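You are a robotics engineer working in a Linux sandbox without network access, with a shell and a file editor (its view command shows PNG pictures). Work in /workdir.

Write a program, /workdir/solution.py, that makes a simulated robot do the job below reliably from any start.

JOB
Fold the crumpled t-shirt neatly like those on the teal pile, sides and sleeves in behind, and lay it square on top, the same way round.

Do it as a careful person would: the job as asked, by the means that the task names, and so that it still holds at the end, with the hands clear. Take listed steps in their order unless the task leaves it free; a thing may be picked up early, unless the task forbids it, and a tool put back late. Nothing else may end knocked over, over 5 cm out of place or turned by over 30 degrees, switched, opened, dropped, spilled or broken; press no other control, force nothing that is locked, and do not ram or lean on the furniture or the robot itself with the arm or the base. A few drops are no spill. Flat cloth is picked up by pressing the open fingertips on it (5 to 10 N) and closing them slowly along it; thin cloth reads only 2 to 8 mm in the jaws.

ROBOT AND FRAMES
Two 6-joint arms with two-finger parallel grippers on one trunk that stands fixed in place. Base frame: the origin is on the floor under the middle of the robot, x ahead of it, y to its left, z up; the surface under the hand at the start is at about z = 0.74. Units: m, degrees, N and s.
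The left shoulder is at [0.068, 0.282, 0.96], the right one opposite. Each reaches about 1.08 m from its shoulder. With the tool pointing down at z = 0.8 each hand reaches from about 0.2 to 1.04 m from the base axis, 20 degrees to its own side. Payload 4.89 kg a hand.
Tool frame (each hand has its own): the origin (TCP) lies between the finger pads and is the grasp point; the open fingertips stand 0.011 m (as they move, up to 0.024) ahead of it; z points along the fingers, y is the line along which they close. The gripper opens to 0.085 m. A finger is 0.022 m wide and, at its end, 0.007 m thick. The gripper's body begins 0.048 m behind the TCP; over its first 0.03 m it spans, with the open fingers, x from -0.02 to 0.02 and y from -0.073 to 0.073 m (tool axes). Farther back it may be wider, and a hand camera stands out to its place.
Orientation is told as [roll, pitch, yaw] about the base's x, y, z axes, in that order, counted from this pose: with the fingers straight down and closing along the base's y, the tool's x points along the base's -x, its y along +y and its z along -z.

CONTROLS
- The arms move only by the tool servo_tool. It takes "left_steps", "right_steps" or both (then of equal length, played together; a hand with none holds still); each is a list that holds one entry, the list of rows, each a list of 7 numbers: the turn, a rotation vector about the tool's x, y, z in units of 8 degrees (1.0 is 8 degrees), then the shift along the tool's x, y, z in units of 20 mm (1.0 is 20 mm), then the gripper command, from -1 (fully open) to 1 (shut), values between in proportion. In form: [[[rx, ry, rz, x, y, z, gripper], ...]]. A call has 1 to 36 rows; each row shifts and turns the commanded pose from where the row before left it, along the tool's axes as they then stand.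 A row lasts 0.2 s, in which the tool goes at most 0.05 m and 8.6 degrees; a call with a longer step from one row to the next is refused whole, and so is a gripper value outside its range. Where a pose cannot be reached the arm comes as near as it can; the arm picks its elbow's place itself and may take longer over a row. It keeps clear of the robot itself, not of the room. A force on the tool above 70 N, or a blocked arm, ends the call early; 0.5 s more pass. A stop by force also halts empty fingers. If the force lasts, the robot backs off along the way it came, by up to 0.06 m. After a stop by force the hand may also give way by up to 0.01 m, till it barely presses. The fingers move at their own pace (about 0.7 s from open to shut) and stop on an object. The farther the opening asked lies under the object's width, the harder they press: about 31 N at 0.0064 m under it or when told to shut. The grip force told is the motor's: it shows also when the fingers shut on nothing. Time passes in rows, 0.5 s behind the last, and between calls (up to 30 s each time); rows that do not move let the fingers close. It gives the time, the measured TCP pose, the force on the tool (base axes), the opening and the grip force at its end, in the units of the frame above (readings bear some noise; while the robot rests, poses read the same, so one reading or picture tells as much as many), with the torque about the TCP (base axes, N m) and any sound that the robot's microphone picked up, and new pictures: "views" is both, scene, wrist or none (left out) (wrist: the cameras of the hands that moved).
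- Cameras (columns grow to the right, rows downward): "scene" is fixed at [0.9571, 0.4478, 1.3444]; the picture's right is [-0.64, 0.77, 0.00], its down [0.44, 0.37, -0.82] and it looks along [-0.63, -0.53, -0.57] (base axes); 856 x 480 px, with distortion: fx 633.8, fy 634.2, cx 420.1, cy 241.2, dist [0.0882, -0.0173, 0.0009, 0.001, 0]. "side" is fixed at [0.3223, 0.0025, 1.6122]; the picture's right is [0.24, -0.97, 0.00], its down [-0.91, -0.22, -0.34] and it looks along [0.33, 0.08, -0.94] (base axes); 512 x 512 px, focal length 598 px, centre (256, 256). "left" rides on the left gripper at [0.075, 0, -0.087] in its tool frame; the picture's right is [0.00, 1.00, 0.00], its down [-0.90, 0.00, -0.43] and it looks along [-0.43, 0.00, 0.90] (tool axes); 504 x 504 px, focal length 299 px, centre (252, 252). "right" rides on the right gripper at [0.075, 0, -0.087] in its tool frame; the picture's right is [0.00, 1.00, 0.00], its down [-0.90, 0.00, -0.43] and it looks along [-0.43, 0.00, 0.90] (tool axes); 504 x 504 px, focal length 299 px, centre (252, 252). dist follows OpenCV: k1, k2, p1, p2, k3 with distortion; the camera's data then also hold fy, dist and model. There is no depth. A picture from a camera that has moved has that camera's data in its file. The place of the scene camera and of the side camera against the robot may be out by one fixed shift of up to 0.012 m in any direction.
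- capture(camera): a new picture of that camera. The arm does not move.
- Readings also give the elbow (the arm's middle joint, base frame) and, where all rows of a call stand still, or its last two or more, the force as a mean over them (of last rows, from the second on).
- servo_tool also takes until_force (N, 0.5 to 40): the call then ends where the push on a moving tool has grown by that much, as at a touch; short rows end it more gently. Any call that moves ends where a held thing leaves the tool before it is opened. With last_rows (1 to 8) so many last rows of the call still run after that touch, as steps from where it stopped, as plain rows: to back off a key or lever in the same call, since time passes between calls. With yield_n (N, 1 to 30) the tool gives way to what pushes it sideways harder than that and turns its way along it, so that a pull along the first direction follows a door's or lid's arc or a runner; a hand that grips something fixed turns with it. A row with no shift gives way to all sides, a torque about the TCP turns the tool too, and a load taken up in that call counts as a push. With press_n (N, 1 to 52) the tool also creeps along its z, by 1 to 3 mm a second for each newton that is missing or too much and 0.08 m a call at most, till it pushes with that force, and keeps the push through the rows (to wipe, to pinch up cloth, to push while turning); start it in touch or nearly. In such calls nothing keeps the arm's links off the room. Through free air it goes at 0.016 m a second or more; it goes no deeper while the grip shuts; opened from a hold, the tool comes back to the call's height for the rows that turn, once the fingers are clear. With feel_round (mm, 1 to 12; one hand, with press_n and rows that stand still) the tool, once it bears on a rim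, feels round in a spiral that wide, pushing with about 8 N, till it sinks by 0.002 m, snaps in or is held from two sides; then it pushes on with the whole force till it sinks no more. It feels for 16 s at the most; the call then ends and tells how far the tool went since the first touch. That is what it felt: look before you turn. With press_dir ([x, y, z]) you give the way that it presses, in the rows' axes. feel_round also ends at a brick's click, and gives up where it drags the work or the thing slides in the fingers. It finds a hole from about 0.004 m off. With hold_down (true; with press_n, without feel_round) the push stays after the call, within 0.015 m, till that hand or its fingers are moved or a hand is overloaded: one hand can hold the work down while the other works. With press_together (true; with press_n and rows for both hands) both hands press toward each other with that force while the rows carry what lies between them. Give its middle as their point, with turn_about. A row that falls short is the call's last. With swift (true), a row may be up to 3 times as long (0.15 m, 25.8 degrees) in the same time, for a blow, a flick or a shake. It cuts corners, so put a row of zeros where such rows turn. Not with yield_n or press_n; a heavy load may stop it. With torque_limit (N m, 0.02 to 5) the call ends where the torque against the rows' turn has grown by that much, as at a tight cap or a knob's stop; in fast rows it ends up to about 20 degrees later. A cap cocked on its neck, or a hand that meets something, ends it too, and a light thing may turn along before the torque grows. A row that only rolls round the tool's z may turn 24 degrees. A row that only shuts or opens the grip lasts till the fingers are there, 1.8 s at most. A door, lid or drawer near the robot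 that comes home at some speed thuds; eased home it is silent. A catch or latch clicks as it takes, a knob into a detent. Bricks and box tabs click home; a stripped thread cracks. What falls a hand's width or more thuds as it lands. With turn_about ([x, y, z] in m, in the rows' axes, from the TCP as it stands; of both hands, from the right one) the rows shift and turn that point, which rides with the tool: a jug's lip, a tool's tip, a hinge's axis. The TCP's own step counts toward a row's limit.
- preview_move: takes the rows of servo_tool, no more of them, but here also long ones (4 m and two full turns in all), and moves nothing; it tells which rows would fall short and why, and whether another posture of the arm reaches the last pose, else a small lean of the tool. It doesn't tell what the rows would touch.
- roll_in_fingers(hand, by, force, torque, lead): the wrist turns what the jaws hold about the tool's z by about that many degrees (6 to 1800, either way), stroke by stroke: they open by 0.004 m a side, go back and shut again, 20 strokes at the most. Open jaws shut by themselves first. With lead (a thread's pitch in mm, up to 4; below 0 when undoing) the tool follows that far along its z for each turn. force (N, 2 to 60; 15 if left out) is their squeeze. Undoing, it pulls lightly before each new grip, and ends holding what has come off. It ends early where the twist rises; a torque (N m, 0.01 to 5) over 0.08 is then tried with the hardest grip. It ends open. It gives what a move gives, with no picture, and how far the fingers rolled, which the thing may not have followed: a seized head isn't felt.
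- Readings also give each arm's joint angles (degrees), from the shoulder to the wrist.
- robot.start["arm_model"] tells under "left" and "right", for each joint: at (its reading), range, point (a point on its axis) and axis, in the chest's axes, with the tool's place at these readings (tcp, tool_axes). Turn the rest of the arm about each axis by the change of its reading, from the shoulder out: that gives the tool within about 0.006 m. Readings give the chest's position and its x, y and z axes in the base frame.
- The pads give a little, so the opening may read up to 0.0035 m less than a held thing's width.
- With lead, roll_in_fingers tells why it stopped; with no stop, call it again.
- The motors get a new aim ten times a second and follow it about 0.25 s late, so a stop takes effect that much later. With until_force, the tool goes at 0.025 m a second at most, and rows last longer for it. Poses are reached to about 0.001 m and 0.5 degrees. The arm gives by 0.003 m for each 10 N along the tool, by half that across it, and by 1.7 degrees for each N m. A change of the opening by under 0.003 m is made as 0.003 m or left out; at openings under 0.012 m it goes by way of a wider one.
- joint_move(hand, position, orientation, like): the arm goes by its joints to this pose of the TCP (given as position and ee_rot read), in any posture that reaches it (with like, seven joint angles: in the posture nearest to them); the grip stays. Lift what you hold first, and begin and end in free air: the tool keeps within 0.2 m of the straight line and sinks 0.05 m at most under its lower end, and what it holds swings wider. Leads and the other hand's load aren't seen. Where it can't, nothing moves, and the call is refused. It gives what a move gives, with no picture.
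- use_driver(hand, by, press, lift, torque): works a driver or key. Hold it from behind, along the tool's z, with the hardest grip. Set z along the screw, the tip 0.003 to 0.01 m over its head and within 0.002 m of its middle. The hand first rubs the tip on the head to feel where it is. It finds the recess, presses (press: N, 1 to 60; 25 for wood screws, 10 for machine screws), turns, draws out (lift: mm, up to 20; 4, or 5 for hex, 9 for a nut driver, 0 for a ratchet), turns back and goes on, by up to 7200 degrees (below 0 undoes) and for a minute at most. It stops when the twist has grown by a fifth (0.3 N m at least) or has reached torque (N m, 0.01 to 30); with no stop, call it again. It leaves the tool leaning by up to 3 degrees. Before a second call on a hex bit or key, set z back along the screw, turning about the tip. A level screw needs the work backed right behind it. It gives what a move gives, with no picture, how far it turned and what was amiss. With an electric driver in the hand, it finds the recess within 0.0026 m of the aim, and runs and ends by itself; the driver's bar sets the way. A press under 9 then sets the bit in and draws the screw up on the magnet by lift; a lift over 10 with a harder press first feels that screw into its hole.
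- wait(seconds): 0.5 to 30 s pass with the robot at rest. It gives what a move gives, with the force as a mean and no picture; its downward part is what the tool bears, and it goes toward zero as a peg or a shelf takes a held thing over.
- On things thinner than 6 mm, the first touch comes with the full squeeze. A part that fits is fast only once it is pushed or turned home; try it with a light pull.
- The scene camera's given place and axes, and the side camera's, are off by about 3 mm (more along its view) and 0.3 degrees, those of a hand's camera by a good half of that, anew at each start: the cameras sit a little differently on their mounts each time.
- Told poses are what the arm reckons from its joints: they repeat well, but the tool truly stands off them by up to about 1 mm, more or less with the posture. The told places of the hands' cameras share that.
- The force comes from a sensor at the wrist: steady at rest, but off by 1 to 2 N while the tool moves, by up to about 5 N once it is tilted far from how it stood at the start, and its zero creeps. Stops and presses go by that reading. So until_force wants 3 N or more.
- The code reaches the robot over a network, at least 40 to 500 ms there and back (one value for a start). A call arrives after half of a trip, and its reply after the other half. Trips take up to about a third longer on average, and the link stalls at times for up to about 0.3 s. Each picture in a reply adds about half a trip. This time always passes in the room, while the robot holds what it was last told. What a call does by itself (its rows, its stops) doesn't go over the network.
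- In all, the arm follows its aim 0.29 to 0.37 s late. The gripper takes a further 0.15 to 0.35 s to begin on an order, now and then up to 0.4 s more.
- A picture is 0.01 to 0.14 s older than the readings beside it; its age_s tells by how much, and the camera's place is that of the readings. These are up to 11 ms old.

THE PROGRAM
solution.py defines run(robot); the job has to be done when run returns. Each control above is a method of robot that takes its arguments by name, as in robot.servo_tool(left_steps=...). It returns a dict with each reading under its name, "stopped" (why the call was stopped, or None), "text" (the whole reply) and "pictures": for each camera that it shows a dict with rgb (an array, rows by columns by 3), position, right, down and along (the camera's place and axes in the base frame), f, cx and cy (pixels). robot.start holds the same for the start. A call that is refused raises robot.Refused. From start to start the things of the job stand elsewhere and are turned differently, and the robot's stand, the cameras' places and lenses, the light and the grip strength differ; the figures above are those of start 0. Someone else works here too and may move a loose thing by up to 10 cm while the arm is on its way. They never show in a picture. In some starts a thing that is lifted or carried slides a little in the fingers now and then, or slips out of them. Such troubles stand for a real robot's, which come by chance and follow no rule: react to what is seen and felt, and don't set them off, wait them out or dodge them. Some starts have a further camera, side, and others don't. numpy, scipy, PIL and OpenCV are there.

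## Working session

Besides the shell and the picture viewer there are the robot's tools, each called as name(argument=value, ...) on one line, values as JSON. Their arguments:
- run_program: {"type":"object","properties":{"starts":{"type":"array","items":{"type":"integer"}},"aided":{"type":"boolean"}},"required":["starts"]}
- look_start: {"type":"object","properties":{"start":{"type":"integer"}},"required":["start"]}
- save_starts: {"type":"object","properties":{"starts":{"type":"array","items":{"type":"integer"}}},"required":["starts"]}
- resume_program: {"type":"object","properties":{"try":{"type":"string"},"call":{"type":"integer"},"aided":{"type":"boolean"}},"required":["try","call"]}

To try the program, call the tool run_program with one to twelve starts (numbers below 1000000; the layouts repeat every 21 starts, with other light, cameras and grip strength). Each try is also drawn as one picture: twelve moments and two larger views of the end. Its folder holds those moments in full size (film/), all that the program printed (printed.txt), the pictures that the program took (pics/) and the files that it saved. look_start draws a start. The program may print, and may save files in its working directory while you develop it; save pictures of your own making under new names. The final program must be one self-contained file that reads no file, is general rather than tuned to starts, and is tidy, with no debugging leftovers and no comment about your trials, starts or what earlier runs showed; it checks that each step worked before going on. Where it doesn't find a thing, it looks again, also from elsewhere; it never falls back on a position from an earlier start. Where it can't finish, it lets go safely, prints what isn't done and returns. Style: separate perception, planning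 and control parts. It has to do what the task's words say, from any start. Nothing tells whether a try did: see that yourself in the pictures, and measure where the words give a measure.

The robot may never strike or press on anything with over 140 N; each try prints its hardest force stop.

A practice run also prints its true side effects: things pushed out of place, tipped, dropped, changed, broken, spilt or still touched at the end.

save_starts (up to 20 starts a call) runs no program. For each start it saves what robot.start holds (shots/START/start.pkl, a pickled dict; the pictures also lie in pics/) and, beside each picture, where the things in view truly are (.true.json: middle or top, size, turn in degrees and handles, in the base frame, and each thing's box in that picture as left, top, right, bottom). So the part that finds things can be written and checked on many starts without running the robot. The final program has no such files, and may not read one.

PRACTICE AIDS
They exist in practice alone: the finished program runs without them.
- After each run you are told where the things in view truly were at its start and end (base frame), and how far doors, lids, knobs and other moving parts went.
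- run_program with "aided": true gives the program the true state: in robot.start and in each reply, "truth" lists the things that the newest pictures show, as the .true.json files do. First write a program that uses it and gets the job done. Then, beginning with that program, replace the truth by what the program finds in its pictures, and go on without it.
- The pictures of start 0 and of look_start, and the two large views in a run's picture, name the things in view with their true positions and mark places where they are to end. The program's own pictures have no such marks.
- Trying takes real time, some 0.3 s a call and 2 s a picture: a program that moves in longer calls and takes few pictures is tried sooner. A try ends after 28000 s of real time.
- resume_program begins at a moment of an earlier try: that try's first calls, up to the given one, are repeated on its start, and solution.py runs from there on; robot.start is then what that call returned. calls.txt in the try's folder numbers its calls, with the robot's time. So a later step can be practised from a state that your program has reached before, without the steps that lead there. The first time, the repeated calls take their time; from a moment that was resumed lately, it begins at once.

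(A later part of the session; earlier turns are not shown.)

```bash
cd /workdir && cat src/b_see.py
```

```text
# ------------------------------------------------------------------------------------------------
# Perception
# ------------------------------------------------------------------------------------------------

CELL = 0.002
GRID_XS = np.arange(0.1, 1.4, CELL)
GRID_YS = np.arange(-0.8, 1.1, CELL)
GRID = np.stack(np.meshgrid(GRID_XS, GRID_YS, indexing="ij"), -1).astype(np.float32)
FINGERTIP_ROW = 283         # a hand camera sees its own fingers below this row
PRINT_SCORE = 0.75          # least correlation that counts as the whole print


def disc(radius):
    size = 2 * round(radius / CELL) + 1
    return cv2.getStructuringElement(cv2.MORPH_ELLIPSE, (size, size))


def morphed(mask, operation, radius):
    return cv2.morphologyEx(mask.astype(np.uint8), operation, disc(radius)) > 0


def blobs(mask):
    """The connected parts of a mask, as an image of labels and the area of each label."""
    _, labels, stats, _ = cv2.connectedComponentsWithStats(mask.astype(np.uint8), connectivity=4)
    areas = stats[:, cv2.CC_STAT_AREA] * CELL ** 2
    areas[0] = 0
    return labels, areas


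def sample(mask, points):
    index = np.rint((points - GRID[0, 0]) / CELL).astype(int)
    index = np.clip(index, 0, np.subtract(mask.shape, 1))
    return mask[index[..., 0], index[..., 1]]


class TopView:
    """A hand camera's picture as a map of one level plane, with the cloth and its print marked."""

    def __init__(self, picture, height, jaws_open=True):
        self.eye = np.asarray(picture["position"])
        self.height = height
        rays = np.dstack([GRID, np.full(GRID.shape[:2], height)]) - self.eye
        depth = np.maximum(rays @ picture["along"], 1e-3)
        column = picture["cx"] + picture["f"] * (rays @ picture["right"]) / depth
        row = picture["cy"] + picture["f"] * (rays @ picture["down"]) / depth
        rows, columns = picture["rgb"].shape[:2]
        between_fingers = jaws_open & (abs(column - columns / 2) < 80) & (row < 430)
        self.seen = ((column > 1) & (column < columns - 2) & (row > 1)
                     & ((row < FINGERTIP_ROW) | between_fingers))

        smooth = cv2.GaussianBlur(picture["rgb"].astype(np.float32), (0, 0), 0.8)
        mapped = cv2.remap(smooth, column.astype(np.float32), row.astype(np.float32), cv2.INTER_LINEAR)
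        red, green, blue = np.moveaxis(mapped + 1, -1, 0)
        redness = 2 * red / (green + blue)
        self.blueness = blue / green
        self.lit = self.seen & (green > 25)
        teal = (redness + 0.8 * np.maximum(0, self.blueness - 1) < 0.68) & (self.blueness > 0.5) & (green > 8)
        teal = morphed(self.seen & teal, cv2.MORPH_OPEN, CELL)
        labels, areas = blobs(self.seen & ~teal)
        self.cloth = self.seen & (areas[labels] < 0.007)
        inner = morphed(self.cloth, cv2.MORPH_ERODE, 0.006)
        self.ink = (np.clip((redness - 0.58) / 0.35, 0, 1) * inner).astype(np.float32)

    def pile_shadow(self, pile, margin=0.012):
        """The cells that the pile covers or hides."""
        corners = pile.to_table(box(*[(-half - margin, half + margin) for half in PILE_HALF], 1.0))
        scales = [(self.eye[2] - self.height) / (self.eye[2] - z) for z in (TABLE_Z, PILE_Z)]
        points = np.vstack([self.eye[:2] + scale * (corners - self.eye[:2]) for scale in scales])
        hull = cv2.convexHull(np.rint((points - GRID[0, 0]) / CELL)[:, ::-1].astype(np.int32))
        return cv2.fillConvexPoly(np.zeros(GRID.shape[:2], np.uint8), hull, 1) > 0

    def differs_from(self, other, point, radius):
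        """Whether the cloth round a point lies otherwise than in another view."""
        region = self.lit & other.lit & (distance(GRID, point) < radius)
        change = morphed((self.cloth != other.cloth) & region, cv2.MORPH_OPEN, 0.007)
        return change.sum() * CELL ** 2 > 0.0004


def print_template(heading, half=42):
    frame = Frame((0, 0), heading)
    image = np.zeros((2 * half + 1, 2 * half + 1), np.uint8)
    zigzag, lettering = (np.rint(16 * (frame.to_table(shape)[:, ::-1] / CELL + half)).astype(np.int32)
                         for shape in (ZIGZAG, LETTERING))
    cv2.polylines(image, [zigzag], False, 255, 2, cv2.LINE_AA, 4)
    cv2.fillConvexPoly(image, lettering, 200, cv2.LINE_AA, 4)
    return cv2.GaussianBlur(image.astype(np.float32), (0, 0), 1.2)


def find_print(view, region):
    """The frame of the print (at the middle of the zigzag) within a region of a view, or None."""
    ink = view.ink * region
    cells = np.argwhere(ink > 0.5)
    if len(cells) * CELL ** 2 < 0.0006:
        return None
    low, high = cells.min(0), cells.max(0) + 1
    border = 60
    patch = np.pad(ink[low[0]:high[0], low[1]:high[1]], border)
    patch = cv2.GaussianBlur(patch, (0, 0), 1.2) + np.indices(patch.shape).sum(0) % 2 * np.float32(0.05)

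    def match(heading):
        template = print_template(heading)
        scores = cv2.matchTemplate(patch.astype(np.float32), template, cv2.TM_CCOEFF_NORMED)
        _, score, _, (column, row) = cv2.minMaxLoc(scores)
        cell = low - border + (row, column) + len(template) // 2
        return score, heading, *(GRID[0, 0] + cell * CELL)

    coarse = max(map(match, np.arange(-180.0, 180, 5)))[1]
    score, heading, x, y = max(map(match, coarse + np.arange(-4, 4.1, 0.5)))
    return Frame((x, y), heading) if score > PRINT_SCORE else None


def find_pile(picture, near=None, jaws_open=True):
    """The frame of the pile's top, or None. It is a print with a folded shirt's outline round it."""
    view = TopView(picture, PILE_Z - 0.002, jaws_open)
    region = view.seen if near is None else distance(GRID, near.origin) < 0.2
    length, width = PILE_HALF
    inside = box((0.03 - length, length - 0.035), (0.025 - width, width - 0.025), 0.01)
    beyond = box((-length - 0.045, -length - 0.03), (-width, width), 0.01)
    for _ in range(2):
        mark = find_print(view, region)
        if mark is None:
            break
        pile = mark.moved(-PILE_PRINT[0], -PILE_PRINT[1])
        filled = sample(view.cloth | ~view.seen, pile.to_table(inside)).mean()
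        if filled > 0.97 and sample(view.cloth, pile.to_table(beyond)).mean() < 0.6:
            return pile
        region = region & (distance(GRID, mark.origin) > 0.09)
    return None


def find_table(picture, inside):
    """The near, far and left bounds of the table, traced from a point on it."""
    view = TopView(picture, TABLE_Z)
    bare = view.seen & ~morphed(view.cloth, cv2.MORPH_DILATE, 0.012)
    tint = np.median(view.blueness[bare & (distance(GRID, inside) < 0.2)])
    off_table = bare & (view.blueness < 0.86 * tint)

    def bound(axis, way, half_band):
        band = abs(GRID[..., 1 - axis] - inside[1 - axis]) < half_band
        seen, off = ((mask & band).sum(1 - axis) for mask in (view.seen, off_table))
        coordinates = (GRID_XS, GRID_YS)[axis]
        ends = coordinates[(way * (coordinates - inside[axis]) > 0) & (off >= 0.6 * seen)]
        return way * np.min(way * ends, initial=np.max(way * coordinates))

    return bound(0, -1, 0.25), bound(0, 1, 0.25), bound(1, 1, 0.1)


class Shirt:
    """The loose shirt as one picture shows it."""

    def __init__(self, picture, pile):
        self.view = TopView(picture, TABLE_Z + 0.005)
        loose = morphed(self.view.cloth & ~self.view.pile_shadow(pile), cv2.MORPH_OPEN, 0.004)
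        labels, areas = blobs(loose)
        self.area = areas.max()
        self.found = self.area > 0.002
        if not self.found:
            return
        self.mask = labels == areas.argmax()
        self.points = GRID[self.mask].astype(float)
        self.middle = self.points.mean(0)
        self.whole = not (morphed(self.mask, cv2.MORPH_DILATE, 0.006) & ~self.view.seen).any()
        self.mark = find_print(self.view, self.mask)
        self.outline = Outline(self) if self.mark else None

    def cover(self, frame, ahead, left):
        """The share of a rectangle that the shirt covers."""
        return sample(self.mask, frame.to_table(box(ahead, left, 0.004))).mean()

    def tip(self, scores):
        """The corner with the highest score, heading into the cloth."""
        corner = self.points[np.argmax(scores)]
        inward = self.points[distance(self.points, corner) < 0.045].mean(0) - corner
        return Frame(corner, heading_of(inward))

    def near_corners(self, heading):
        """The right and the left corner of the end that lies away from a heading."""
        return [self.points[np.argmax(self.points @ unit(heading + side * 140))] for side in (-1, 1)]

    def hem(self, heading, width=2 * BODY_HALF, tolerance=0.035):
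        """The frame of a straight, square-cornered end of about this width, or None."""
        right, left = self.near_corners(heading)
        right, left = self.near_corners(across(right, left).heading)
        frame, half = across(right, left), distance(right, left) / 2
        if abs(2 * half - width) > tolerance:
            return None
        filled = self.cover(frame, (0.012, 0.05), (0.025 - half, half - 0.025))
        beyond = self.cover(frame, (-0.04, -0.018), (-half, half))
        beside = max(self.cover(frame, (0, 0.05), (side * (half + 0.025), side * (half + 0.04)))
                     for side in (-1, 1))
        return frame if filled > 0.9 and beyond < 0.1 and beside < 0.2 else None


class Outline:
    """The outline of a shirt that lies face up, measured from its print."""

    def __init__(self, shirt):
        self.mark = shirt.mark
        self.local = shirt.mark.to_local(shirt.points)
        self.collar = self.local[abs(self.local[:, 1]) < 0.08, 0].max()
        ends = [self.hem_at(left) for left in (-0.07, 0.0, 0.07)]
        self.length = -np.median(ends)
        self.aheads = np.arange(min(max(ends) + 0.015, 0.0), SHOULDER, 0.01)
        bands = [self.local[abs(self.local[:, 0] - ahead) < 0.005, 1] for ahead in self.aheads]
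        self.widths = {hand: np.array([np.max(SIDE[hand] * band, initial=0.0) for band in bands])
                       for hand in HANDS}
        narrowest = min(widths.min() for widths in self.widths.values())
        self.spread_out = (abs(self.collar - PRINT_TO_COLLAR) < 0.02 and self.length > 0.2
                           and np.ptp(ends) < 0.035 and narrowest > 0.06)
        self.full_length = abs(self.length - HEM_TO_PRINT) < 0.025

    def hem_at(self, left):
        """How far ahead of the print the cloth begins, on a line at this distance to the left."""
        return np.min(self.local[abs(self.local[:, 1] - left) < 0.012, 0], initial=0.0)

    def edge(self, side):
        """The straight line that fits a side's edge: its distance from the middle line, by how far ahead."""
        return np.poly1d(np.polyfit(self.aheads, self.widths[side], 1))

    def is_open(self, side):
        """Whether a side reaches out far enough to be tucked in."""
        return self.widths[side].min() > SIDE_FOLD + 0.015

    def is_tucked(self, side):
        """Whether a side ends in a straight fold at the right place, with nothing sticking out."""
        edge = self.edge(side)
        outermost = np.max(SIDE[side] * self.local[:, 1] - edge(self.local[:, 0]))
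        return (abs(edge(0) - SIDE_FOLD - 0.002) < 0.017 and abs(edge(-self.length) - SIDE_FOLD_AT_HEM) < 0.03
                and outermost < 0.014)

    def cross_fold(self):
        """The frame on the middle line of a tucked shirt where it is to be folded across."""
        middle = (self.edge("left") - self.edge("right")) / 2
        heading = self.mark.heading + np.degrees(np.arctan(middle.deriv()(0)))
        return Frame(self.mark.at(-CROSS_FOLD, middle(-CROSS_FOLD)), heading)
```

```bash
cd /workdir && cat src/c_plan.py
```

```text
# ------------------------------------------------------------------------------------------------
# Planning
# ------------------------------------------------------------------------------------------------

ARM_BASE = (0.06, 0.42, 0.96)   # of the left arm; the right one is its mirror image
UPPER_ARM, FOREARM = 0.425, 0.392
UPPER_ARM_ASIDE = 0.138
WRIST_ASIDE = 0.127
WRIST_LINK = 0.1
WRIST_BEHIND_TIP = 0.267
CAMERA = (0.075, 0.0, -0.112)   # from the fingertips, in the tool's axes
CAMERA_TILT = 25.5
CAMERA_CORNER = (0.1, 0.0, -0.09)
SPARE = 0.012                   # kept in hand at every limit of an arm

HANDY = (0.64, 0.08)            # where both hands work most easily
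AIR_LEANS = np.arange(-45, 76, 5)
PINCH_LEANS = np.array([0, 8, -8, 16, -16, 24, -24, 30, -30, 38, -38, 45, -45])


class Posture:
    """An arm with its elbow up and its tool at some poses."""

    def __init__(self, hand, poses):
        axes = tool_axes(poses)
        self.base = np.multiply(ARM_BASE, (1, SIDE[hand], 1))
        self.tip = poses[..., :3]
        self.camera = self.tip + axes @ CAMERA_CORNER
        self.wrist = self.tip - WRIST_BEHIND_TIP * axes[..., 2]
        self.radius = distance(self.wrist[..., :2], self.base[:2])
        swing = np.degrees(np.arcsin(np.minimum(1, WRIST_ASIDE / self.radius)))
        self.plane = heading_of(self.wrist - self.base) + SIDE[hand] * swing
        self.outward, self.inward = (np.insert(unit(self.plane - SIDE[hand] * turn), 2, 0, -1)
                                     for turn in (0, 90))
        link = -SIDE[hand] * np.cross(axes[..., 2], self.inward)
        self.knuckle = self.wrist - WRIST_LINK * link / np.linalg.norm(link, axis=-1, keepdims=True)
        self.forearm_end = self.knuckle - WRIST_ASIDE * self.inward
        self.stretch = distance(self.forearm_end, self.base)

    def balls(self):
        """The centres and radii of balls that together hold the arm."""
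        cosine = (UPPER_ARM ** 2 + self.stretch ** 2 - FOREARM ** 2) / (2 * UPPER_ARM * self.stretch)
        rise = np.arcsin((self.forearm_end[..., 2] - self.base[2]) / self.stretch)
        slope = (rise + np.arccos(np.clip(cosine, -1, 1)))[..., None]
        elbow = self.base + UPPER_ARM * (np.cos(slope) * self.outward + np.sin(slope) * (0, 0, 1))
        aside = UPPER_ARM_ASIDE * self.inward
        links = [(self.base + aside, elbow + aside, dict.fromkeys((0.3, 0.48, 0.66, 0.84), 0.055)),
                 (elbow + aside, elbow, dict.fromkeys((-0.3, 0.3, 0.9), 0.069)),
                 (elbow, self.forearm_end, dict.fromkeys((0.25, 0.45, 0.65, 0.85), 0.05)),
                 (self.forearm_end, self.knuckle, {-0.1: 0.06, 0.4: 0.06, 0.85: 0.06}),
                 (self.knuckle, self.wrist, {-0.28: 0.042, 0.5: 0.042}),
                 (self.wrist, self.tip, {-0.1: 0.043, 0.2: 0.043, 0.45: 0.055, 0.72: 0.075, 0.93: 0.045}),
                 (self.tip, self.camera, {1.0: 0.03})]
        balls = [(start + share * (end - start), radius)
                 for start, end, radii in links for share, radius in radii.items()]
        return np.stack([centre for centre, _ in balls], -2), np.array([radius for _, radius in balls])

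    def clearance(self, other):
        (mine, radii), (theirs, _) = self.balls(), other.balls()
        squares = ((mine ** 2).sum(-1)[..., :, None] + (theirs ** 2).sum(-1)[..., None, :]
                   - 2 * mine @ np.swapaxes(theirs, -1, -2))
        return (np.sqrt(np.maximum(squares, 0)) - radii - radii[:, None]).min((-1, -2))


class Room:
    """The table's bounds and the pile: where cloth may lie and where the hands can go."""

    def __init__(self, near=0.1, far=np.inf, left=np.inf, pile=None):
        self.near, self.far, self.left, self.pile = near, far, left, pile

    def slack(self, hand, poses, other=None):
        """How far poses lie within reach and clear of the robot, the room and the other hand's poses."""
        arm = Posture(hand, poses)
        margins = [UPPER_ARM + FOREARM - arm.stretch,
                   arm.radius - 0.265,
                   arm.wrist[..., 0] - 0.14,
                   (165 - abs(poses[..., 3] - arm.plane)) / 500,
                   arm.camera[..., 2] - TABLE_Z - 0.012,
                   self.far - 0.07 - np.maximum(arm.tip[..., 0], arm.camera[..., 0] - 0.04),
                   self.left - np.maximum(arm.tip[..., 1] + 0.1, arm.wrist[..., 1] + 0.19)]
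        if other is not None:
            margins.append(arm.clearance(Posture(OTHER[hand], other)) - 0.005)
        return np.min(margins, axis=0)

    def from_pile(self, points):
        """How far points lie outside the pile's outline."""
        return np.max(abs(self.pile.to_local(points)) - PILE_HALF, -1)

    def over_pile(self, poses):
        """Poses raised where the fingers would touch the pile."""
        if self.pile is None:
            return poses
        floor = PILE_Z + 0.012 - 3 * np.maximum(0, self.from_pile(poses[..., :2]) - 0.025)
        return shifted(poses, up=np.maximum(0, floor - poses[..., 2]))

    def penalty(self, hand, options, other):
        other = None if other is None else other[..., None, :]
        return 1000 * np.maximum(0, SPARE - self.slack(hand, options, other))

    def easiest(self, hand, options, costs, other=None):
        """Of the poses along the last but one axis, the cheapest that is in reach, and its cost."""
        costs = costs + self.penalty(hand, options, other)
        best = costs.argmin(-1)[..., None, None]
        return np.take_along_axis(options, best, -2)[..., 0, :], costs.min(-1)

    @staticmethod
    def leaning(hand, poses):
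        """Each pose leant from and to the arm's base by each of AIR_LEANS."""
        outward = unit(heading_of(poses[..., :2] - np.multiply(ARM_BASE[:2], (1, SIDE[hand]))))
        return poses[..., None, :] + pose((0, 0), 0, 0, AIR_LEANS[:, None] * outward[..., None, :])

    def in_air(self, hand, poses, other=None):
        """Poses leant as little as brings them within reach, and their costs."""
        return self.easiest(hand, self.leaning(hand, poses), (AIR_LEANS / 60) ** 2, other)

    def along(self, hand, path, other=None):
        """A path leant as little and as evenly as keeps it within reach. Its first pose stays."""
        options = self.leaning(hand, path)
        costs = (AIR_LEANS / 60) ** 2 + self.penalty(hand, options, other)
        costs[-1] *= 20
        change = ((AIR_LEANS[:, None] - AIR_LEANS) / 40) ** 2
        totals = [np.where(AIR_LEANS == 0, 0, np.inf)]
        for cost in costs[1:]:
            totals.append(cost + (totals[-1] + change).min(1))
        chosen = [totals[-1].argmin()]
        for total in totals[-2::-1]:
            chosen.append((total + change[chosen[-1]]).argmin())
        return options[np.arange(len(path)), chosen[::-1]]

    def pinching(self, hand, point, yaw, other=None, top=TABLE_Z):
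        """The pose with both fingertips on the cloth at a point, closing about across the yaw.

        The tool leans only about its closing line. If the camera would come too low, it is turned round.
        """
        leans = np.tile(np.concatenate([PINCH_LEANS, [38, 45, 38, 45]]), 3)
        turns = np.tile(np.concatenate([0 * PINCH_LEANS, [180, 180, -180, -180]]), 3)
        skews = np.repeat([0, 25, -25], len(leans) // 3)
        yaws = np.asarray(yaw, float)[..., None] + skews
        heights = top + 0.003 + 0.011 * abs(np.sin(np.radians(leans)))
        options = pose(np.asarray(point)[..., None, :], heights, yaws + turns, leans[:, None] * unit(yaws))
        return self.easiest(hand, options, (leans / 30) ** 2 + abs(turns) / 180 + abs(skews) / 12, other)

    def viewpoint(self, hand, target, height, other=None):
        """A pose from which the hand's camera has a target in the clear part of its picture."""
        xs = np.arange(min(target[0], self.far - 0.2) + 0.07, 0.3, -0.02)
        y = SIDE[hand] * np.clip(SIDE[hand] * target[1], -0.05, 0.5)
        y = min(y, self.left - 0.22)
        above = height - CAMERA[2] - TABLE_Z
        ahead = np.degrees(np.arctan2(target[0] - xs + CAMERA[0], above)) - CAMERA_TILT + 15
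        aside = 0.7 * np.degrees(np.arctan2(target[1] - y, above))
        options = pose(np.stack(np.broadcast_arrays(xs, y), -1), height, 0,
                       np.stack(np.broadcast_arrays(ahead, aside), -1))
        return self.easiest(hand, options, 0.01 * np.arange(len(xs)), other)[0]

    def crowding(self, points):
        """How far cloth at these points would stick out over the table's edges or on to the pile."""
        xs, ys = points[..., 0], points[..., 1]
        overlaps = [0.015 - self.from_pile(points), self.near - xs, xs - self.far + 0.03, ys - self.left + 0.03]
        return np.maximum(0, np.max(overlaps, axis=0).max(-1))

    def place(self, headings, footprint, moments, preferred=0.0):
        """The frame in which cloth fits on the table and the hands reach what they have to.

        footprint: (ahead, left) points of the cloth. moments: a weight and, for each hand that takes
        part, (ahead, left, z, yaw); z is None for a pinch.
        """
        xs = max(self.near, 0.36) + np.arange(0.01, 0.34, 0.015)
        ys = max(self.pile.origin[1], -0.3) + np.arange(0.1, 0.56, 0.015)
        x, y, heading = (values.ravel() for values in np.meshgrid(xs, ys, headings))
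        origins, axes = np.stack([x, y], -1), np.stack([unit(heading), unit(heading + 90)], 1)
        cloth = origins[:, None] + footprint @ axes
        costs = 1000 * self.crowding(cloth) + ((heading - preferred) / 25) ** 2
        costs += 8 * distance(cloth.mean(1), HANDY) ** 2
        for count, (weight, places) in zip(np.geomspace(600, 100, len(moments)), moments):
            keep = np.argsort(costs)[:int(count)]
            origins, axes, heading, costs = (values[keep] for values in (origins, axes, heading, costs))
            other = None
            for hand, (ahead, left, z, yaw) in places.items():
                points = origins + (ahead, left) @ axes
                other, cost = (self.pinching(hand, points, heading + yaw, other) if z is None
                               else self.in_air(hand, pose(points, z, heading + yaw), other))
                costs += weight * cost
        best = costs.argmin()
        return Frame(origins[best], float(heading[best]))

    def run_ahead(self, frame, half_span, z, longest):
        """How far ahead in a frame both hands get, at this height and spacing."""
        aheads = np.arange(longest, 0.1, -0.01)
        costs = sum(self.in_air(hand, pose(frame.at(aheads[:, None], SIDE[hand] * half_span), z,
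                                           frame.heading))[1] for hand in HANDS)
        return aheads[np.argmin(np.maximum(costs, 3.5))]


HEM_INSET = 0.013           # a hem corner is held this far inside the hem
CORNER_HALF = BODY_HALF - 0.02
HEM_HOLD = 0.022            # where a side fold is held, above the hem
SHOULDER_HOLD = HEM_TO_PRINT + SHOULDER
HANG_Z = TABLE_Z + LENGTH - 0.01    # the collar of a shirt held by the hem just touches the table


def shirt_footprint(right, left, sleeve_right, sleeve_left, sleeves_from=0.27):
    return np.vstack([box((0, LENGTH - 0.03), (-right, left), 0.06),
                      box((sleeves_from, 0.39), (-sleeve_right, sleeve_left), 0.06)])


def abreast(ahead, half_span, z=None):
    return {hand: (ahead, SIDE[hand] * half_span, z, 0) for hand in HANDS}


def in_line(left, z=None):
    return {"left": (SHOULDER_HOLD, left, z, 0), "right": (HEM_HOLD, left, z, 0)}


def plan_trail(room):
    """Where the shirt is drawn out by one corner; its far end lies at the frame's origin."""
    held = (0.52, 0, 0.77, 0)
    moments = [(1, {"left": held, "right": (0.06, -0.08, None, 30)}),
               (0.5, {"left": held, "right": (0.0, 0.03, 0.85, 0)}),
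               (1, {"left": (-0.03, 0, 1.33, 0)})]
    return room.place(np.arange(10, 81, 10), box((-0.02, 0.5), (-0.13, 0.11), 0.06), moments, preferred=40)


def plan_spread(room):
    """The frame of the hem for spreading the shirt out."""
    footprint = shirt_footprint(BODY_HALF + 0.01, BODY_HALF + 0.01, SLEEVE_HALF - 0.01, SLEEVE_HALF, 0.2)
    moments = [(1, abreast(0.0, CORNER_HALF)), (1, abreast(0.06, CORNER_HALF)), (1, in_line(-SIDE_FOLD)),
               (1, abreast(0.22, 0.24, 0.77)), (0.5, abreast(0.3, 0.14, HANG_Z)),
               (0.02, abreast(LENGTH + 0.02, 0.14, HANG_Z))]
    return room.place(np.arange(-20, 21, 5), footprint - (0.01, 0), moments)


def plan_folding(room):
    """The frame of the hem for the shirt with its right side tucked in.

    The collar points to the left, so that the hands work side by side.
    """
    footprint = shirt_footprint(SIDE_FOLD + 0.02, BODY_HALF, SIDE_FOLD + 0.02, BODY_HALF + 0.03) - (0.015, 0)
    moments = [(1, in_line(-SIDE_FOLD - 0.025, 0.76)), (1, in_line(SIDE_FOLD + 0.025)),
               (1, {stacking_hand(room): (HEM_TO_PRINT - CROSS_FOLD, 0, None, -90)}),
               (0.5, in_line(BODY_HALF + 0.07, 1.1)), (0.5, in_line(-0.07, 0.91))]
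    return room.place(np.arange(30, 101, 10), footprint, moments, preferred=70)


def stacking_hand(room):
    """The hand that more easily lays the shirt on the pile."""
    pile = room.pile
    path = np.array([pose(pile.at(ahead), PILE_Z + z, pile.heading - 90, lean * pile.ahead)
                     for ahead, z, lean in ((0.14, 0.26, 0), (-0.13, 0.02, 45))])
    return min(HANDS, key=lambda hand: room.in_air(hand, path)[1].sum() + (hand == "right"))
```

```bash
cd /workdir && cat src/d_ctl.py
```

```text
# ------------------------------------------------------------------------------------------------
# Control
# ------------------------------------------------------------------------------------------------

JAWS_OPEN = 0.085
PINCH_GAP = 0.04
PINCH_PRESS = 6             # N
STRETCH_FORCE = 3           # N
MAX_ROWS = 36
ROW_TURN = 7.5              # degrees in a row
FAST, STEADY, SLOW = 0.048, 0.036, 0.022    # metres in a row


class Arms:
    """Moves the two hands together along paths of poses, and pinches and releases cloth."""

    def __init__(self, robot, room):
        self.robot, self.room = robot, room
        self.reply = robot.start
        self.yaw = {hand: self.reply[f"{hand}_ee_rot"][2] for hand in HANDS}
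        self.gap = {hand: 0.0 if self.reply[f"{hand}_finger_gap"] < 0.012 else JAWS_OPEN for hand in HANDS}

    def at(self, hand):
        return pose_from_reading(self.reply[f"{hand}_position"], self.reply[f"{hand}_ee_rot"], self.yaw[hand])

    def picture(self, hand):
        return self.reply["pictures"][hand]

    def spacing(self):
        return distance(*(self.at(hand)[:3] for hand in HANDS))

    def servo(self, poses, gaps, **options):
        """One call of the servo: for each hand a pose and a jaw gap for every row."""
        steps = {}
        for hand, path in poses.items():
            path = np.vstack([self.at(hand), path])
            axes = tool_axes(path)
            back = axes[:-1].transpose(0, 2, 1)
            turns = Rotation.from_matrix(back @ axes[1:]).as_rotvec(degrees=True)
            shifts = np.einsum("nij,nj->ni", back, np.diff(path[:, :3] - FINGERTIP * axes[..., 2], axis=0))
            grips = 1 - 2 * np.broadcast_to(gaps[hand], len(turns)) / JAWS_OPEN
            steps[f"{hand}_steps"] = [np.column_stack([turns / 8, shifts / 0.02, grips]).tolist()]
        try:
            self.reply = self.robot.servo_tool(**steps, **options)
        except self.robot.Refused as refusal:
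            raise StepFailed(f"a move was refused: {refusal}") from refusal
        for hand, path in poses.items():
            self.yaw[hand], self.gap[hand] = path[-1][3], np.ravel(gaps[hand])[-1]

    def rows(self, paths, speed, exact):
        """Poses for each row through the waypoints, which the hands pass at the same moments."""
        waypoints = np.stack([np.vstack([self.at(hand), path]) for hand, path in paths.items()], 1)
        counts = (distance(waypoints[1:, :, :3], waypoints[:-1, :, :3]).max(1) / 0.04).astype(int) + 1
        legs = [np.linspace(start, goal, count + 1)[1:] for start, goal, count in zip(waypoints, waypoints[1:], counts)]
        knots = dict(zip(paths, np.swapaxes(np.concatenate([waypoints[:1], *legs]), 0, 1)))
        for hand in HANDS:
            if hand in knots and not exact:
                other = knots.get(OTHER[hand], self.at(OTHER[hand]))
                if hand == "left" and "right" in knots:
                    other = None
                knots[hand][1:] = self.room.over_pile(knots[hand][1:])
                knots[hand] = self.room.along(hand, knots[hand], other)

        knots = np.stack(list(knots.values()), 1)
        turn = distance(knots[1:, :, 3:], knots[:-1, :, 3:])
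        travel = distance(knots[1:, :, :3], knots[:-1, :, :3]) + FINGERTIP * np.radians(turn)
        effort = np.cumsum([0, *np.maximum(travel / speed, turn / ROW_TURN).max(1) + 1e-6])
        stops = effort[np.cumsum([0, *counts])]
        moments = np.concatenate([np.linspace(start, goal, int(goal - start) + 2)[1:]
                                  for start, goal in zip(stops, stops[1:])])
        rows = np.apply_along_axis(lambda values: np.interp(moments, effort, values), 0, knots)
        return dict(zip(paths, np.swapaxes(rows, 0, 1)))

    def move(self, paths, speed=FAST, gap=None, look=False, exact=False):
        """Go through waypoints. A repeated waypoint is a pause of one row.

        Unless the move is exact, the tools lean as their reach demands and rise over the pile.
        """
        rows = self.rows(paths, speed, exact)
        gaps = {hand: self.gap[hand] if gap is None else gap for hand in rows}
        if look:
            rows = {hand: np.vstack([path, path[-1]]) for hand, path in rows.items()}
        total = len(next(iter(rows.values())))
        for first in range(0, total, MAX_ROWS):
            part = {hand: path[first:first + MAX_ROWS] for hand, path in rows.items()}
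            self.servo(part, gaps, **({"views": "wrist"} if look and first + MAX_ROWS >= total else {}))
            if self.reply["stopped"]:
                raise StepFailed(self.reply["stopped"])
            for hand, path in part.items():
                if distance(self.at(hand)[:3], path[-1, :3]) > 0.02:
                    raise StepFailed(f"the {hand} hand fell short")
        self.check_holds()

    def holds(self, hand):
        return self.gap[hand] == 0 and self.reply[f"{hand}_finger_gap"] > 0.001

    def check_holds(self):
        for hand in HANDS:
            if self.gap[hand] == 0 and not self.holds(hand):
                raise StepFailed(f"the {hand} hand holds no cloth")

    def press(self, gaps, hands, force):
        """Press the fingertips down on the cloth while the jaws go through these gaps."""
        here = {hand: self.at(hand) for hand in hands}
        down = -np.mean([tool_axes(here[hand])[2] for hand in hands], axis=0)
        self.servo({hand: [here[hand]] * len(gaps) for hand in hands}, dict.fromkeys(hands, gaps),
                   press_n=force, press_dir=(down / np.linalg.norm(down)).tolist())

    def pinch(self, grips, gap):
        """From above the poses, set the open fingertips on the cloth and close them along it."""
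        self.move({hand: [shifted(grip, up=0.012), grip] for hand, grip in grips.items()}, gap=gap, exact=True)
        self.press(gap * np.array([1, 1, 0.75, 0.5, 0.25, 0]), list(grips), PINCH_PRESS)
        self.check_holds()

    def unpinch(self, hands):
        """Open the jaws along the table, which smooths the pinched ridge out again, and rise."""
        self.press(PINCH_GAP * np.array([0, 0, 0.35, 0.65, 0.9, 1.1]), hands, PINCH_PRESS / 2)
        self.move({hand: shifted(self.at(hand), up=0.08) for hand in hands})

    def release(self, hands, gap=0.035, sweep=(0.0, 0.0)):
        """Open the jaws, stroke the ridge over by a level sweep, and rise."""
        paths = {}
        for hand in hands:
            here = self.at(hand)
            paths[hand] = [here] * 4 + [shifted(here, sweep, 0.006), shifted(here, sweep, 0.07)]
        self.move(paths, gap=gap)

    def stretch(self, limit):
        """Draw one hand away from the other till the cloth between them is taut; gives their spacing."""
        travel = np.arange(0.005, max(limit - self.spacing(), 0.006), 0.005)[:MAX_ROWS]
        paths = {hand: shifted(self.at(hand), travel[:, None] * unit(heading_of(self.at(hand) - self.at(other))))
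                 for hand, other in OTHER.items()}
        hand = max(("right", "left"),
                   key=lambda hand: min(0.02, self.room.slack(hand, paths[hand], self.at(OTHER[hand])).min()))
        self.servo({hand: paths[hand]}, {hand: 0.0}, until_force=STRETCH_FORCE)
        self.check_holds()
        return self.spacing()

    def let_go(self):
        """Lower what is still held, open both hands and lift them clear."""
        for hand in HANDS:
            if self.gap[hand] == 0 and not self.holds(hand):
                self.gap[hand] = PINCH_GAP
        here = {hand: self.at(hand) for hand in HANDS}
        low = {hand: pose(at[:2], min(at[2], PILE_Z + 0.03), at[3]) if self.holds(hand) else at
               for hand, at in here.items()}
        with suppress(StepFailed):
            self.move(low)
        here = {hand: self.at(hand) for hand in HANDS}
        with suppress(StepFailed):
            self.move({hand: [at] * 5 + [shifted(at, up=max(0.0, 0.9 - at[2]))] for hand, at in here.items()},
                      gap=PINCH_GAP)
```

```bash
cd /workdir && cat src/e_job.py; cat src/z_dev.py; cat tools/r1.py
```

```text
# ------------------------------------------------------------------------------------------------
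# The job
# ------------------------------------------------------------------------------------------------

LOOK_Z = 1.28
SURVEY = [((0.66, 0.36), (0.66, -0.26)), ((0.85, 0.3), (0.85, -0.1)), ((0.45, 0.2), (0.45, -0.35))]
PARKED = {hand: pose((0.48, SIDE[hand] * 0.36), 1.1) for hand in HANDS}
DIAGONAL = 0.52             # a longer span runs from a sleeve to a hem corner


class Folding:
    def __init__(self, robot):
        self.room = Room()
        self.arms = Arms(robot, self.room)
        self.focus = None       # where the shirt is expected
        self.turn = {}          # for each hand, its yaw less the heading of what it holds
        self.corner = 90        # the heading of the corner by which the shirt is next shaken out
        self.steps = []         # those done since the shirt was last shaken out

    # Looking

    def survey(self):
        """Find the pile, the shirt and the table's bounds."""
        for targets in SURVEY:
            self.arms.move({hand: self.room.viewpoint(hand, target, LOOK_Z)
                            for hand, target in zip(HANDS, targets)}, gap=JAWS_OPEN, look=True)
            pictures = [self.arms.picture(hand) for hand in ("right", "left")]
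            self.room.pile = self.room.pile or find_pile(pictures[0]) or find_pile(pictures[1])
            if self.room.pile is None:
                continue
            shirt = max((Shirt(picture, self.room.pile) for picture in pictures), key=lambda seen: seen.area)
            if shirt.found:
                self.focus = shirt.middle
                self.room.near, self.room.far, self.room.left = find_table(pictures[1], shirt.middle)
                return
        raise StepFailed("the shirt or the pile was not found")

    def look(self):
        """Look at the whole shirt with the left hand, and at the pile with the right."""
        for height in (LOOK_Z, LOOK_Z + 0.06):
            left = self.room.viewpoint("left", self.focus, height)
            x, y = self.room.pile.origin
            right = self.room.viewpoint("right", (x, min(y, left[1] - 0.28)), 1.15, left)
            self.arms.move({"left": left, "right": right}, gap=JAWS_OPEN, look=True)
            self.room.pile = find_pile(self.arms.picture("right"), self.room.pile) or self.room.pile
            shirt = Shirt(self.arms.picture("left"), self.room.pile)
            if shirt.found:
                self.focus = (shirt.points.min(0) + shirt.points.max(0)) / 2
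                if shirt.whole:
                    break
        if not shirt.found:
            raise StepFailed("the shirt is not in sight")
        return shirt

    def glance(self):
        """Look at the shirt with the right hand while the left holds it."""
        view = self.room.viewpoint("right", self.focus, LOOK_Z, self.arms.at("left"))
        self.arms.move({"right": view}, gap=JAWS_OPEN, look=True)
        shirt = Shirt(self.arms.picture("right"), self.room.pile)
        if not shirt.found:
            raise StepFailed("the shirt is not in sight")
        return shirt

    # Handling

    def grasp(self, shirt, targets, gap=PINCH_GAP):
        """Pinch the shirt at a point for each hand, closing across the target frame's heading."""
        grips = {}
        other = self.arms.at("left") if self.arms.holds("left") else None
        for hand in HANDS:
            if hand in targets:
                other = grips[hand] = self.room.pinching(hand, targets[hand].origin, targets[hand].heading, other)[0]
        above = {hand: shifted(grips[hand], up=0.1) if hand in grips else PARKED[hand]
                 for hand in HANDS if not self.arms.holds(hand)}
        self.arms.move(above, gap=gap, look=True)
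        for hand, grip in grips.items():
            close_up = TopView(self.arms.picture(hand), shirt.view.height, jaws_open=False)
            if close_up.differs_from(shirt.view, grip[:2], 0.05):
                raise StepFailed("the shirt has moved")
        self.arms.pinch(grips, gap)
        self.turn.update({hand: grips[hand][3] - targets[hand].heading for hand in grips})

    def grasp_corner(self, shirt, hand, scores):
        """Pinch the corner with the highest score; the heading of what is held is out of the cloth."""
        tip = shirt.tip(scores - (self.room.from_pile(shirt.points) < 0.02))
        yaw = wrapped(tip.heading - 25, 180) + 25
        self.grasp(shirt, {hand: Frame(tip.at(0.025), yaw)})
        self.turn[hand] = wrapped(self.turn[hand] + yaw - tip.heading - 180)

    def holding(self, hand, point, z, heading, lean=(0.0, 0.0)):
        """The pose that has what a hand holds at a point and at this heading."""
        return pose(point, z, heading + self.turn[hand], lean)

    def follow(self, waypoints, speed=FAST, **options):
        self.arms.move({hand: [waypoint[hand] for waypoint in waypoints] for hand in HANDS}, speed, **options)

    def trail(self):
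        """Hang the shirt from the left hand and draw it out on the table."""
        lane = plan_trail(self.room)
        stations = [(-0.03, 1.34)] * 5 + [(-0.01, 1.275), (0.48, 0.83), (0.52, 0.77)]
        yaw = wrapped(lane.heading + self.turn["left"])
        here = self.arms.at("left")
        path = [shifted(here, up=max(0.0, 1.0 - here[2]))] + [pose(lane.at(ahead), z, yaw) for ahead, z in stations]
        self.follow([{"left": station, "right": PARKED["right"]} for station in path])
        self.focus = lane.at(0.14)
        return lane

    def hang_between_corners(self):
        """Stretch the shirt between the two held corners and lay it down, moving away from the robot."""
        hem = plan_spread(self.room)

        def pair(ahead, z, span):
            middle = min(0.0, 0.25 - span / 2)
            return {hand: pose(hem.at(ahead, middle + SIDE[hand] * span / 2), z,
                               wrapped(hem.heading + SIDE[hand] * 90 + self.turn[hand])) for hand in HANDS}

        loose = min(self.arms.spacing() - 0.01, 0.43)
        raised = {hand: shifted(self.arms.at(hand), up=0.15) for hand in HANDS}
        self.follow([raised] + [pair(0.0, 1.22, loose)] * 3)
        span = self.arms.stretch(0.6) - 0.012
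        run = self.room.run_ahead(hem, 0.24, 0.77, 0.34)
        stations = [(-0.03, 1.14)] * 4 + [(-0.02, 1.09), (run - 0.04, 1.125 - run), (run, 0.77)]
        self.follow([pair(ahead, z, span) for ahead, z in stations], STEADY)
        self.focus = hem.at(0.16)
        return hem, span

    def shake_out(self, shirt):
        """Go from corner to corner till the shirt hangs by its sleeves and lies with its hem to the robot.

        The left hand takes what should be a sleeve. Drawn out by it, the shirt has its other sleeve at
        the right of its far end; if a hem corner is taken for that, the sleeve next lies nearest.
        """
        offsets = shirt.points - shirt.middle
        self.grasp_corner(shirt, "left", offsets @ unit(self.corner) + np.linalg.norm(offsets, axis=1))
        self.corner = 90
        lane = self.trail()
        shirt = self.glance()
        scores = shirt.points @ unit(lane.heading - 130)
        for _ in range(2):
            self.grasp_corner(shirt, "right", scores)
            hem, span = self.hang_between_corners()
            self.arms.release(["right"])
            shirt = self.glance()
            if shirt.hem(hem.heading):
                break
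            scores = -hem.to_local(shirt.points)[:, 0]
        else:
            self.corner = self.trail().heading + 180
        self.arms.release(["left"])

    def spread(self, shirt):
        """Hang the shirt from its hem corners and lay it out flat, moving towards the robot.

        Where the hands can't go as far as the collar should lie, the spare length is laid in a pleat.
        """
        hem = shirt.hem(0)
        corners = dict(zip(("right", "left"), shirt.near_corners(hem.heading)))
        self.grasp(shirt, {hand: Frame(corner, hem.heading).moved(HEM_INSET, -SIDE[hand] * 0.02)
                           for hand, corner in corners.items()})
        goal = plan_spread(self.room)

        def pair(ahead, z, span):
            return {hand: self.holding(hand, goal.at(ahead, SIDE[hand] * span / 2), z, goal.heading)
                    for hand in HANDS}

        loose = self.arms.spacing() - PINCH_GAP
        self.follow([pair(0.05, 0.86, loose), pair(0.24, HANG_Z + 0.05, loose)])
        span = self.arms.stretch(loose + 0.08) - 0.01
        run = self.room.run_ahead(goal, span / 2, HANG_Z + 0.02, LENGTH + 0.02)
        stations = [(run, HANG_Z + 0.04)] * 5 + [(run - 0.005, HANG_Z)]
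        pleat = (LENGTH + 0.02 - run) / 2
        if pleat > 0.01:
            turning = HANG_Z - (run - 0.075)
            stations += [(0.07, turning), (0.07 + pleat, turning - pleat)]
        stations += [(0.05, TABLE_Z + 0.035), (HEM_INSET, TABLE_Z + 0.016)]
        down = {hand: self.room.pinching(hand, goal.at(HEM_INSET, SIDE[hand] * span / 2), goal.heading)[0]
                for hand in HANDS}
        self.follow([pair(ahead, z, span) for ahead, z in stations] + [down], STEADY)
        self.arms.unpinch(HANDS)
        self.focus = goal.at(run / 2)
        self.corner = goal.heading - 55

    def grasp_side(self, shirt, side, at_hem):
        """Pinch a side's fold line at the shoulder and at the hem; gives the frame of that line at the hem."""
        outline = shirt.outline
        top = outline.mark.moved(SHOULDER, SIDE[side] * SIDE_FOLD)
        foot = outline.mark.moved(outline.hem_at(at_hem) + HEM_HOLD, at_hem)
        self.grasp(shirt, {"left": top, "right": foot})
        return Frame(foot.origin, heading_of(top.origin - foot.origin)).moved(-HEM_HOLD)

    def side_line(self, frame, span, lefts, z):
        """The right hand near the hem and the left one at the shoulder, each so far left in a frame."""
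        shoulder, hem = np.broadcast_to(lefts, 2)
        ahead = HEM_HOLD + np.sqrt(span ** 2 - (shoulder - hem) ** 2)
        return {"left": self.holding("left", frame.at(ahead, shoulder), TABLE_Z + z, frame.heading),
                "right": self.holding("right", frame.at(HEM_HOLD, hem), TABLE_Z + z, frame.heading)}

    def tuck_right(self, shirt):
        """Hang the shirt from its right fold line and lay it down over the trailing side and sleeve."""
        line = self.grasp_side(shirt, "right", -SIDE_FOLD_AT_HEM)
        goal = plan_folding(self.room)
        raised = {hand: shifted(self.arms.at(hand), 0.02 * line.left, 0.05) for hand in HANDS}
        loose = max(self.arms.spacing() - 0.005, SHOULDER_HOLD - HEM_HOLD - 0.03)
        hung = goal.moved(0, 0.15)
        midway = Frame((line.origin + hung.origin) / 2, (line.heading + hung.heading) / 2)
        self.follow([raised, self.side_line(midway, loose, 0, 0.2), self.side_line(hung, loose, 0, 0.38)])
        span = self.arms.stretch(loose + 0.06) - 0.012
        stations = [((0.275, 0.2), 0.37)] * 4 + [((0.27, 0.2), 0.335), (0.195, 0.255), (-0.045, 0.03)]
        stations += [(0.016 - SIDE_FOLD, 0.014)]
        self.follow([self.side_line(goal, span, *station) for station in stations], STEADY)
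        self.arms.release(HANDS, 0.02, -0.025 * goal.left)
        self.focus = goal.at(LENGTH / 2, 0.06)

    def tuck_left(self, shirt):
        """Lift the left fold line over the body and lower it outwards over the trailing side and sleeve."""
        outline = shirt.outline
        line = self.grasp_side(shirt, "left", 2 * SIDE_FOLD_AT_HEM - outline.edge("right")(-outline.length))
        span = self.arms.spacing() + 0.003
        stations = [(-0.02, 0.04)] + [(-0.165, 0.168)] * 3 + [(-0.15, 0.135), (-0.03, 0.03), (0.0, 0.014)]
        self.follow([self.side_line(line, span, *station) for station in stations], STEADY)
        self.arms.release(HANDS, 0.02, 0.025 * line.left)
        self.focus = line.at(LENGTH / 2, -SIDE_FOLD)

    def stack(self, shirt):
        """Lift the shirt across its middle and lay it on the pile, so that the hem half goes under."""
        fold, pile, hand = shirt.outline.cross_fold(), self.room.pile, stacking_hand(self.room)
        self.grasp(shirt, {hand: Frame(fold.origin, fold.heading - 90)}, gap=0.05)

        def over(frame, ahead, z, lean=0):
            return self.holding(hand, frame.at(ahead), PILE_Z + z, frame.heading - 90, lean * frame.ahead)

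        self.arms.move({hand: [over(fold, 0, 0.27)] + [over(pile, 0.135, 0.27)] * 5}, STEADY)
        stations = [(0.135, 0.255, 0), (0.131, 0.221, 10), (-0.07, 0.035, 40), (-0.1, 0.018, 45)]
        self.arms.move({hand: [over(pile, *station) for station in stations]}, SLOW)
        self.arms.release([hand], 0.022, -0.03 * pile.ahead)

    # Deciding

    def next_step(self, shirt):
        """The step that the shirt's state calls for."""
        outline = shirt.outline
        if outline and outline.spread_out and -30 < outline.mark.heading < 130:
            self.corner = outline.mark.heading + 55
            if outline.full_length and outline.is_tucked("right"):
                if outline.is_tucked("left"):
                    return self.stack
                if outline.is_open("left"):
                    return self.tuck_left
            elif outline.is_open("right"):
                return self.tuck_right
        face_down = not outline and "spread" in self.steps
        if shirt.hem(0) and not face_down:
            return self.spread
        return self.shake_out


import time
class Spy:
    def __init__(s,robot):
        s.r=robot; s.start=robot.start; s.Refused=robot.Refused; s.n=0; s.t0=time.time(); s.truth=robot.start.get('truth')
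    def __getattr__(s,name):
        def call(**k):
            r=getattr(s.r,name)(**k); s.n+=1
            import sys; f=sys._getframe(1); names=[]
            while f and f.f_code.co_name!='run': names.append(f.f_code.co_name); f=f.f_back
            tag='/'.join(n for n in names[::-1] if n not in('servo','move','follow'))
            if 'left_position' in r:
                print(f"[{s.n}] {tag} t={r['t']} real={time.time()-s.t0:.0f}",' | '.join(f"{h[0]} {np.round(r[h+'_position'],3).tolist()} {np.round(r[h+'_ee_rot']).astype(int).tolist()} F{np.linalg.norm(r[h+'_force']):.0f} g{r[h+'_finger_gap']*1000:.1f}" for h in HANDS),(r['stopped'] or '')[:90],*['REACH '+l[l.find('row'):][:200] for l in r['text'].split('\n') if 'out of reach' in l],flush=True)
            return r
        return call
def fs(f): return None if f is None else (f.origin.round(3).tolist(),round(float(f.heading),1))
def tell(job,s):
    print('SHIRT area',round(s.area,3),'whole',s.whole,'mark',fs(s.mark),'hem',fs(s.hem(0)),'corners',np.round(s.near_corners(0),3).tolist(),'pile',fs(job.room.pile),flush=True)
    o=s.outline
    if o and len(o.aheads)>3: print('  OUTLINE collar %.3f length %.3f spread %s'%(o.collar,o.length,o.spread_out),*['| %s print %.3f hem %.3f min %.3f out %.3f tucked %s'%(h,o.edge(h)(0),o.edge(h)(-o.length),o.widths[h].min(),np.max(SIDE[h]*o.local[:,1]-o.edge(h)(o.local[:,0])),o.is_tucked(h)) for h in HANDS],flush=True)
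    return s
def final(job):
    r=job.room; job.arms.move({'left':pose((0.5,min(r.pile.origin[1]+0.45,r.left-0.25)),1.1),'right':r.viewpoint('right',r.pile.origin,1.1)},gap=JAWS_OPEN,look=True)
    print('.'*1800)
def run(robot):
    job=Folding(Spy(robot)); job.survey(); r=job.room; print('ROOM',r.near,r.far,r.left,fs(r.pile))
    for k in range(7):
        try:
            s=tell(job,job.look()); step=job.next_step(s)
            if step==job.shake_out and job.steps[-1:] in (['tuck_right'],['tuck_left']):
                print('WOULD SHAKE'); step=job.tuck_left if job.steps[-1]=='tuck_right' else job.stack
                if not s.outline: break
            elif job.steps[-1:]==[step.__name__] and 'tuck' in step.__name__: 
                print('WOULD REPEAT'); step=job.tuck_left if job.steps[-1]=='tuck_right' else job.stack
            print('STEP',step.__name__); step(s)
            job.steps=[] if step==job.shake_out else job.steps+[step.__name__]
            if step==job.stack: break
        except StepFailed as e:
            print('FAILED',e); job.arms.let_go()
    final(job)
```

```bash
cd /workdir && python3 tools/fake.py -v 17 2>&1 | grep -v '^\[' | cut -c1-260 | head -60
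```

```text
== layout 17 t 205
ROOM 0.5280000000000004 1.2900000000000011 0.9320000000000015 ([0.701, 0.05], -3.0)
SHIRT area 0.035 whole True mark None hem None corners [[0.616, 0.374], [0.7, 0.49]] pile ([0.701, 0.05], -3.0)
STEP shake_out
SHIRT area 0.166 whole True mark None hem ([0.605, 0.46], -9.7) corners [[0.576, 0.29], [0.634, 0.63]] pile ([0.701, 0.05], -3.0)
STEP spread
SHIRT area 0.111 whole True mark ([0.774, 0.43], -10.0) hem ([0.586, 0.464], -10.0) corners [[0.556, 0.294], [0.614, 0.632]] pile ([0.699, 0.05], -3.0)
  OUTLINE collar 0.112 length 0.194 spread False | left print 0.231 hem 0.157 min 0.174 out 0.020 tucked False | right print 0.230 hem 0.156 min 0.172 out 0.019 tucked False
STEP spread
SHIRT area 0.111 whole True mark ([0.774, 0.43], -10.0) hem ([0.586, 0.464], -10.0) corners [[0.556, 0.294], [0.614, 0.632]] pile ([0.701, 0.05], -3.0)
  OUTLINE collar 0.112 length 0.194 spread False | left print 0.231 hem 0.157 min 0.174 out 0.020 tucked False | right print 0.230 hem 0.156 min 0.172 out 0.019 tucked False
STEP spread
SHIRT area 0.111 whole True mark ([0.774, 0.43], -10.0) hem ([0.586, 0.464], -10.0) corners [[0.556, 0.294], [0.614, 0.632]] pile ([0.701, 0.05], -3.0)
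  OUTLINE collar 0.112 length 0.194 spread False | left print 0.231 hem 0.157 min 0.174 out 0.020 tucked False | right print 0.230 hem 0.158 min 0.172 out 0.020 tucked False
STEP spread
SHIRT area 0.111 whole True mark ([0.774, 0.43], -10.0) hem ([0.586, 0.464], -10.0) corners [[0.556, 0.294], [0.614, 0.632]] pile ([0.699, 0.05], -3.5)
  OUTLINE collar 0.112 length 0.194 spread False | left print 0.232 hem 0.160 min 0.174 out 0.019 tucked False | right print 0.229 hem 0.158 min 0.172 out 0.019 tucked False
STEP spread
SHIRT area 0.111 whole True mark ([0.774, 0.43], -10.0) hem ([0.586, 0.464], -10.0) corners [[0.556, 0.294], [0.614, 0.632]] pile ([0.699, 0.05], -3.0)
  OUTLINE collar 0.112 length 0.194 spread False | left print 0.231 hem 0.157 min 0.174 out 0.020 tucked False | right print 0.230 hem 0.156 min 0.172 out 0.019 tucked False
STEP spread
..............................................................................................................................................................................................
```

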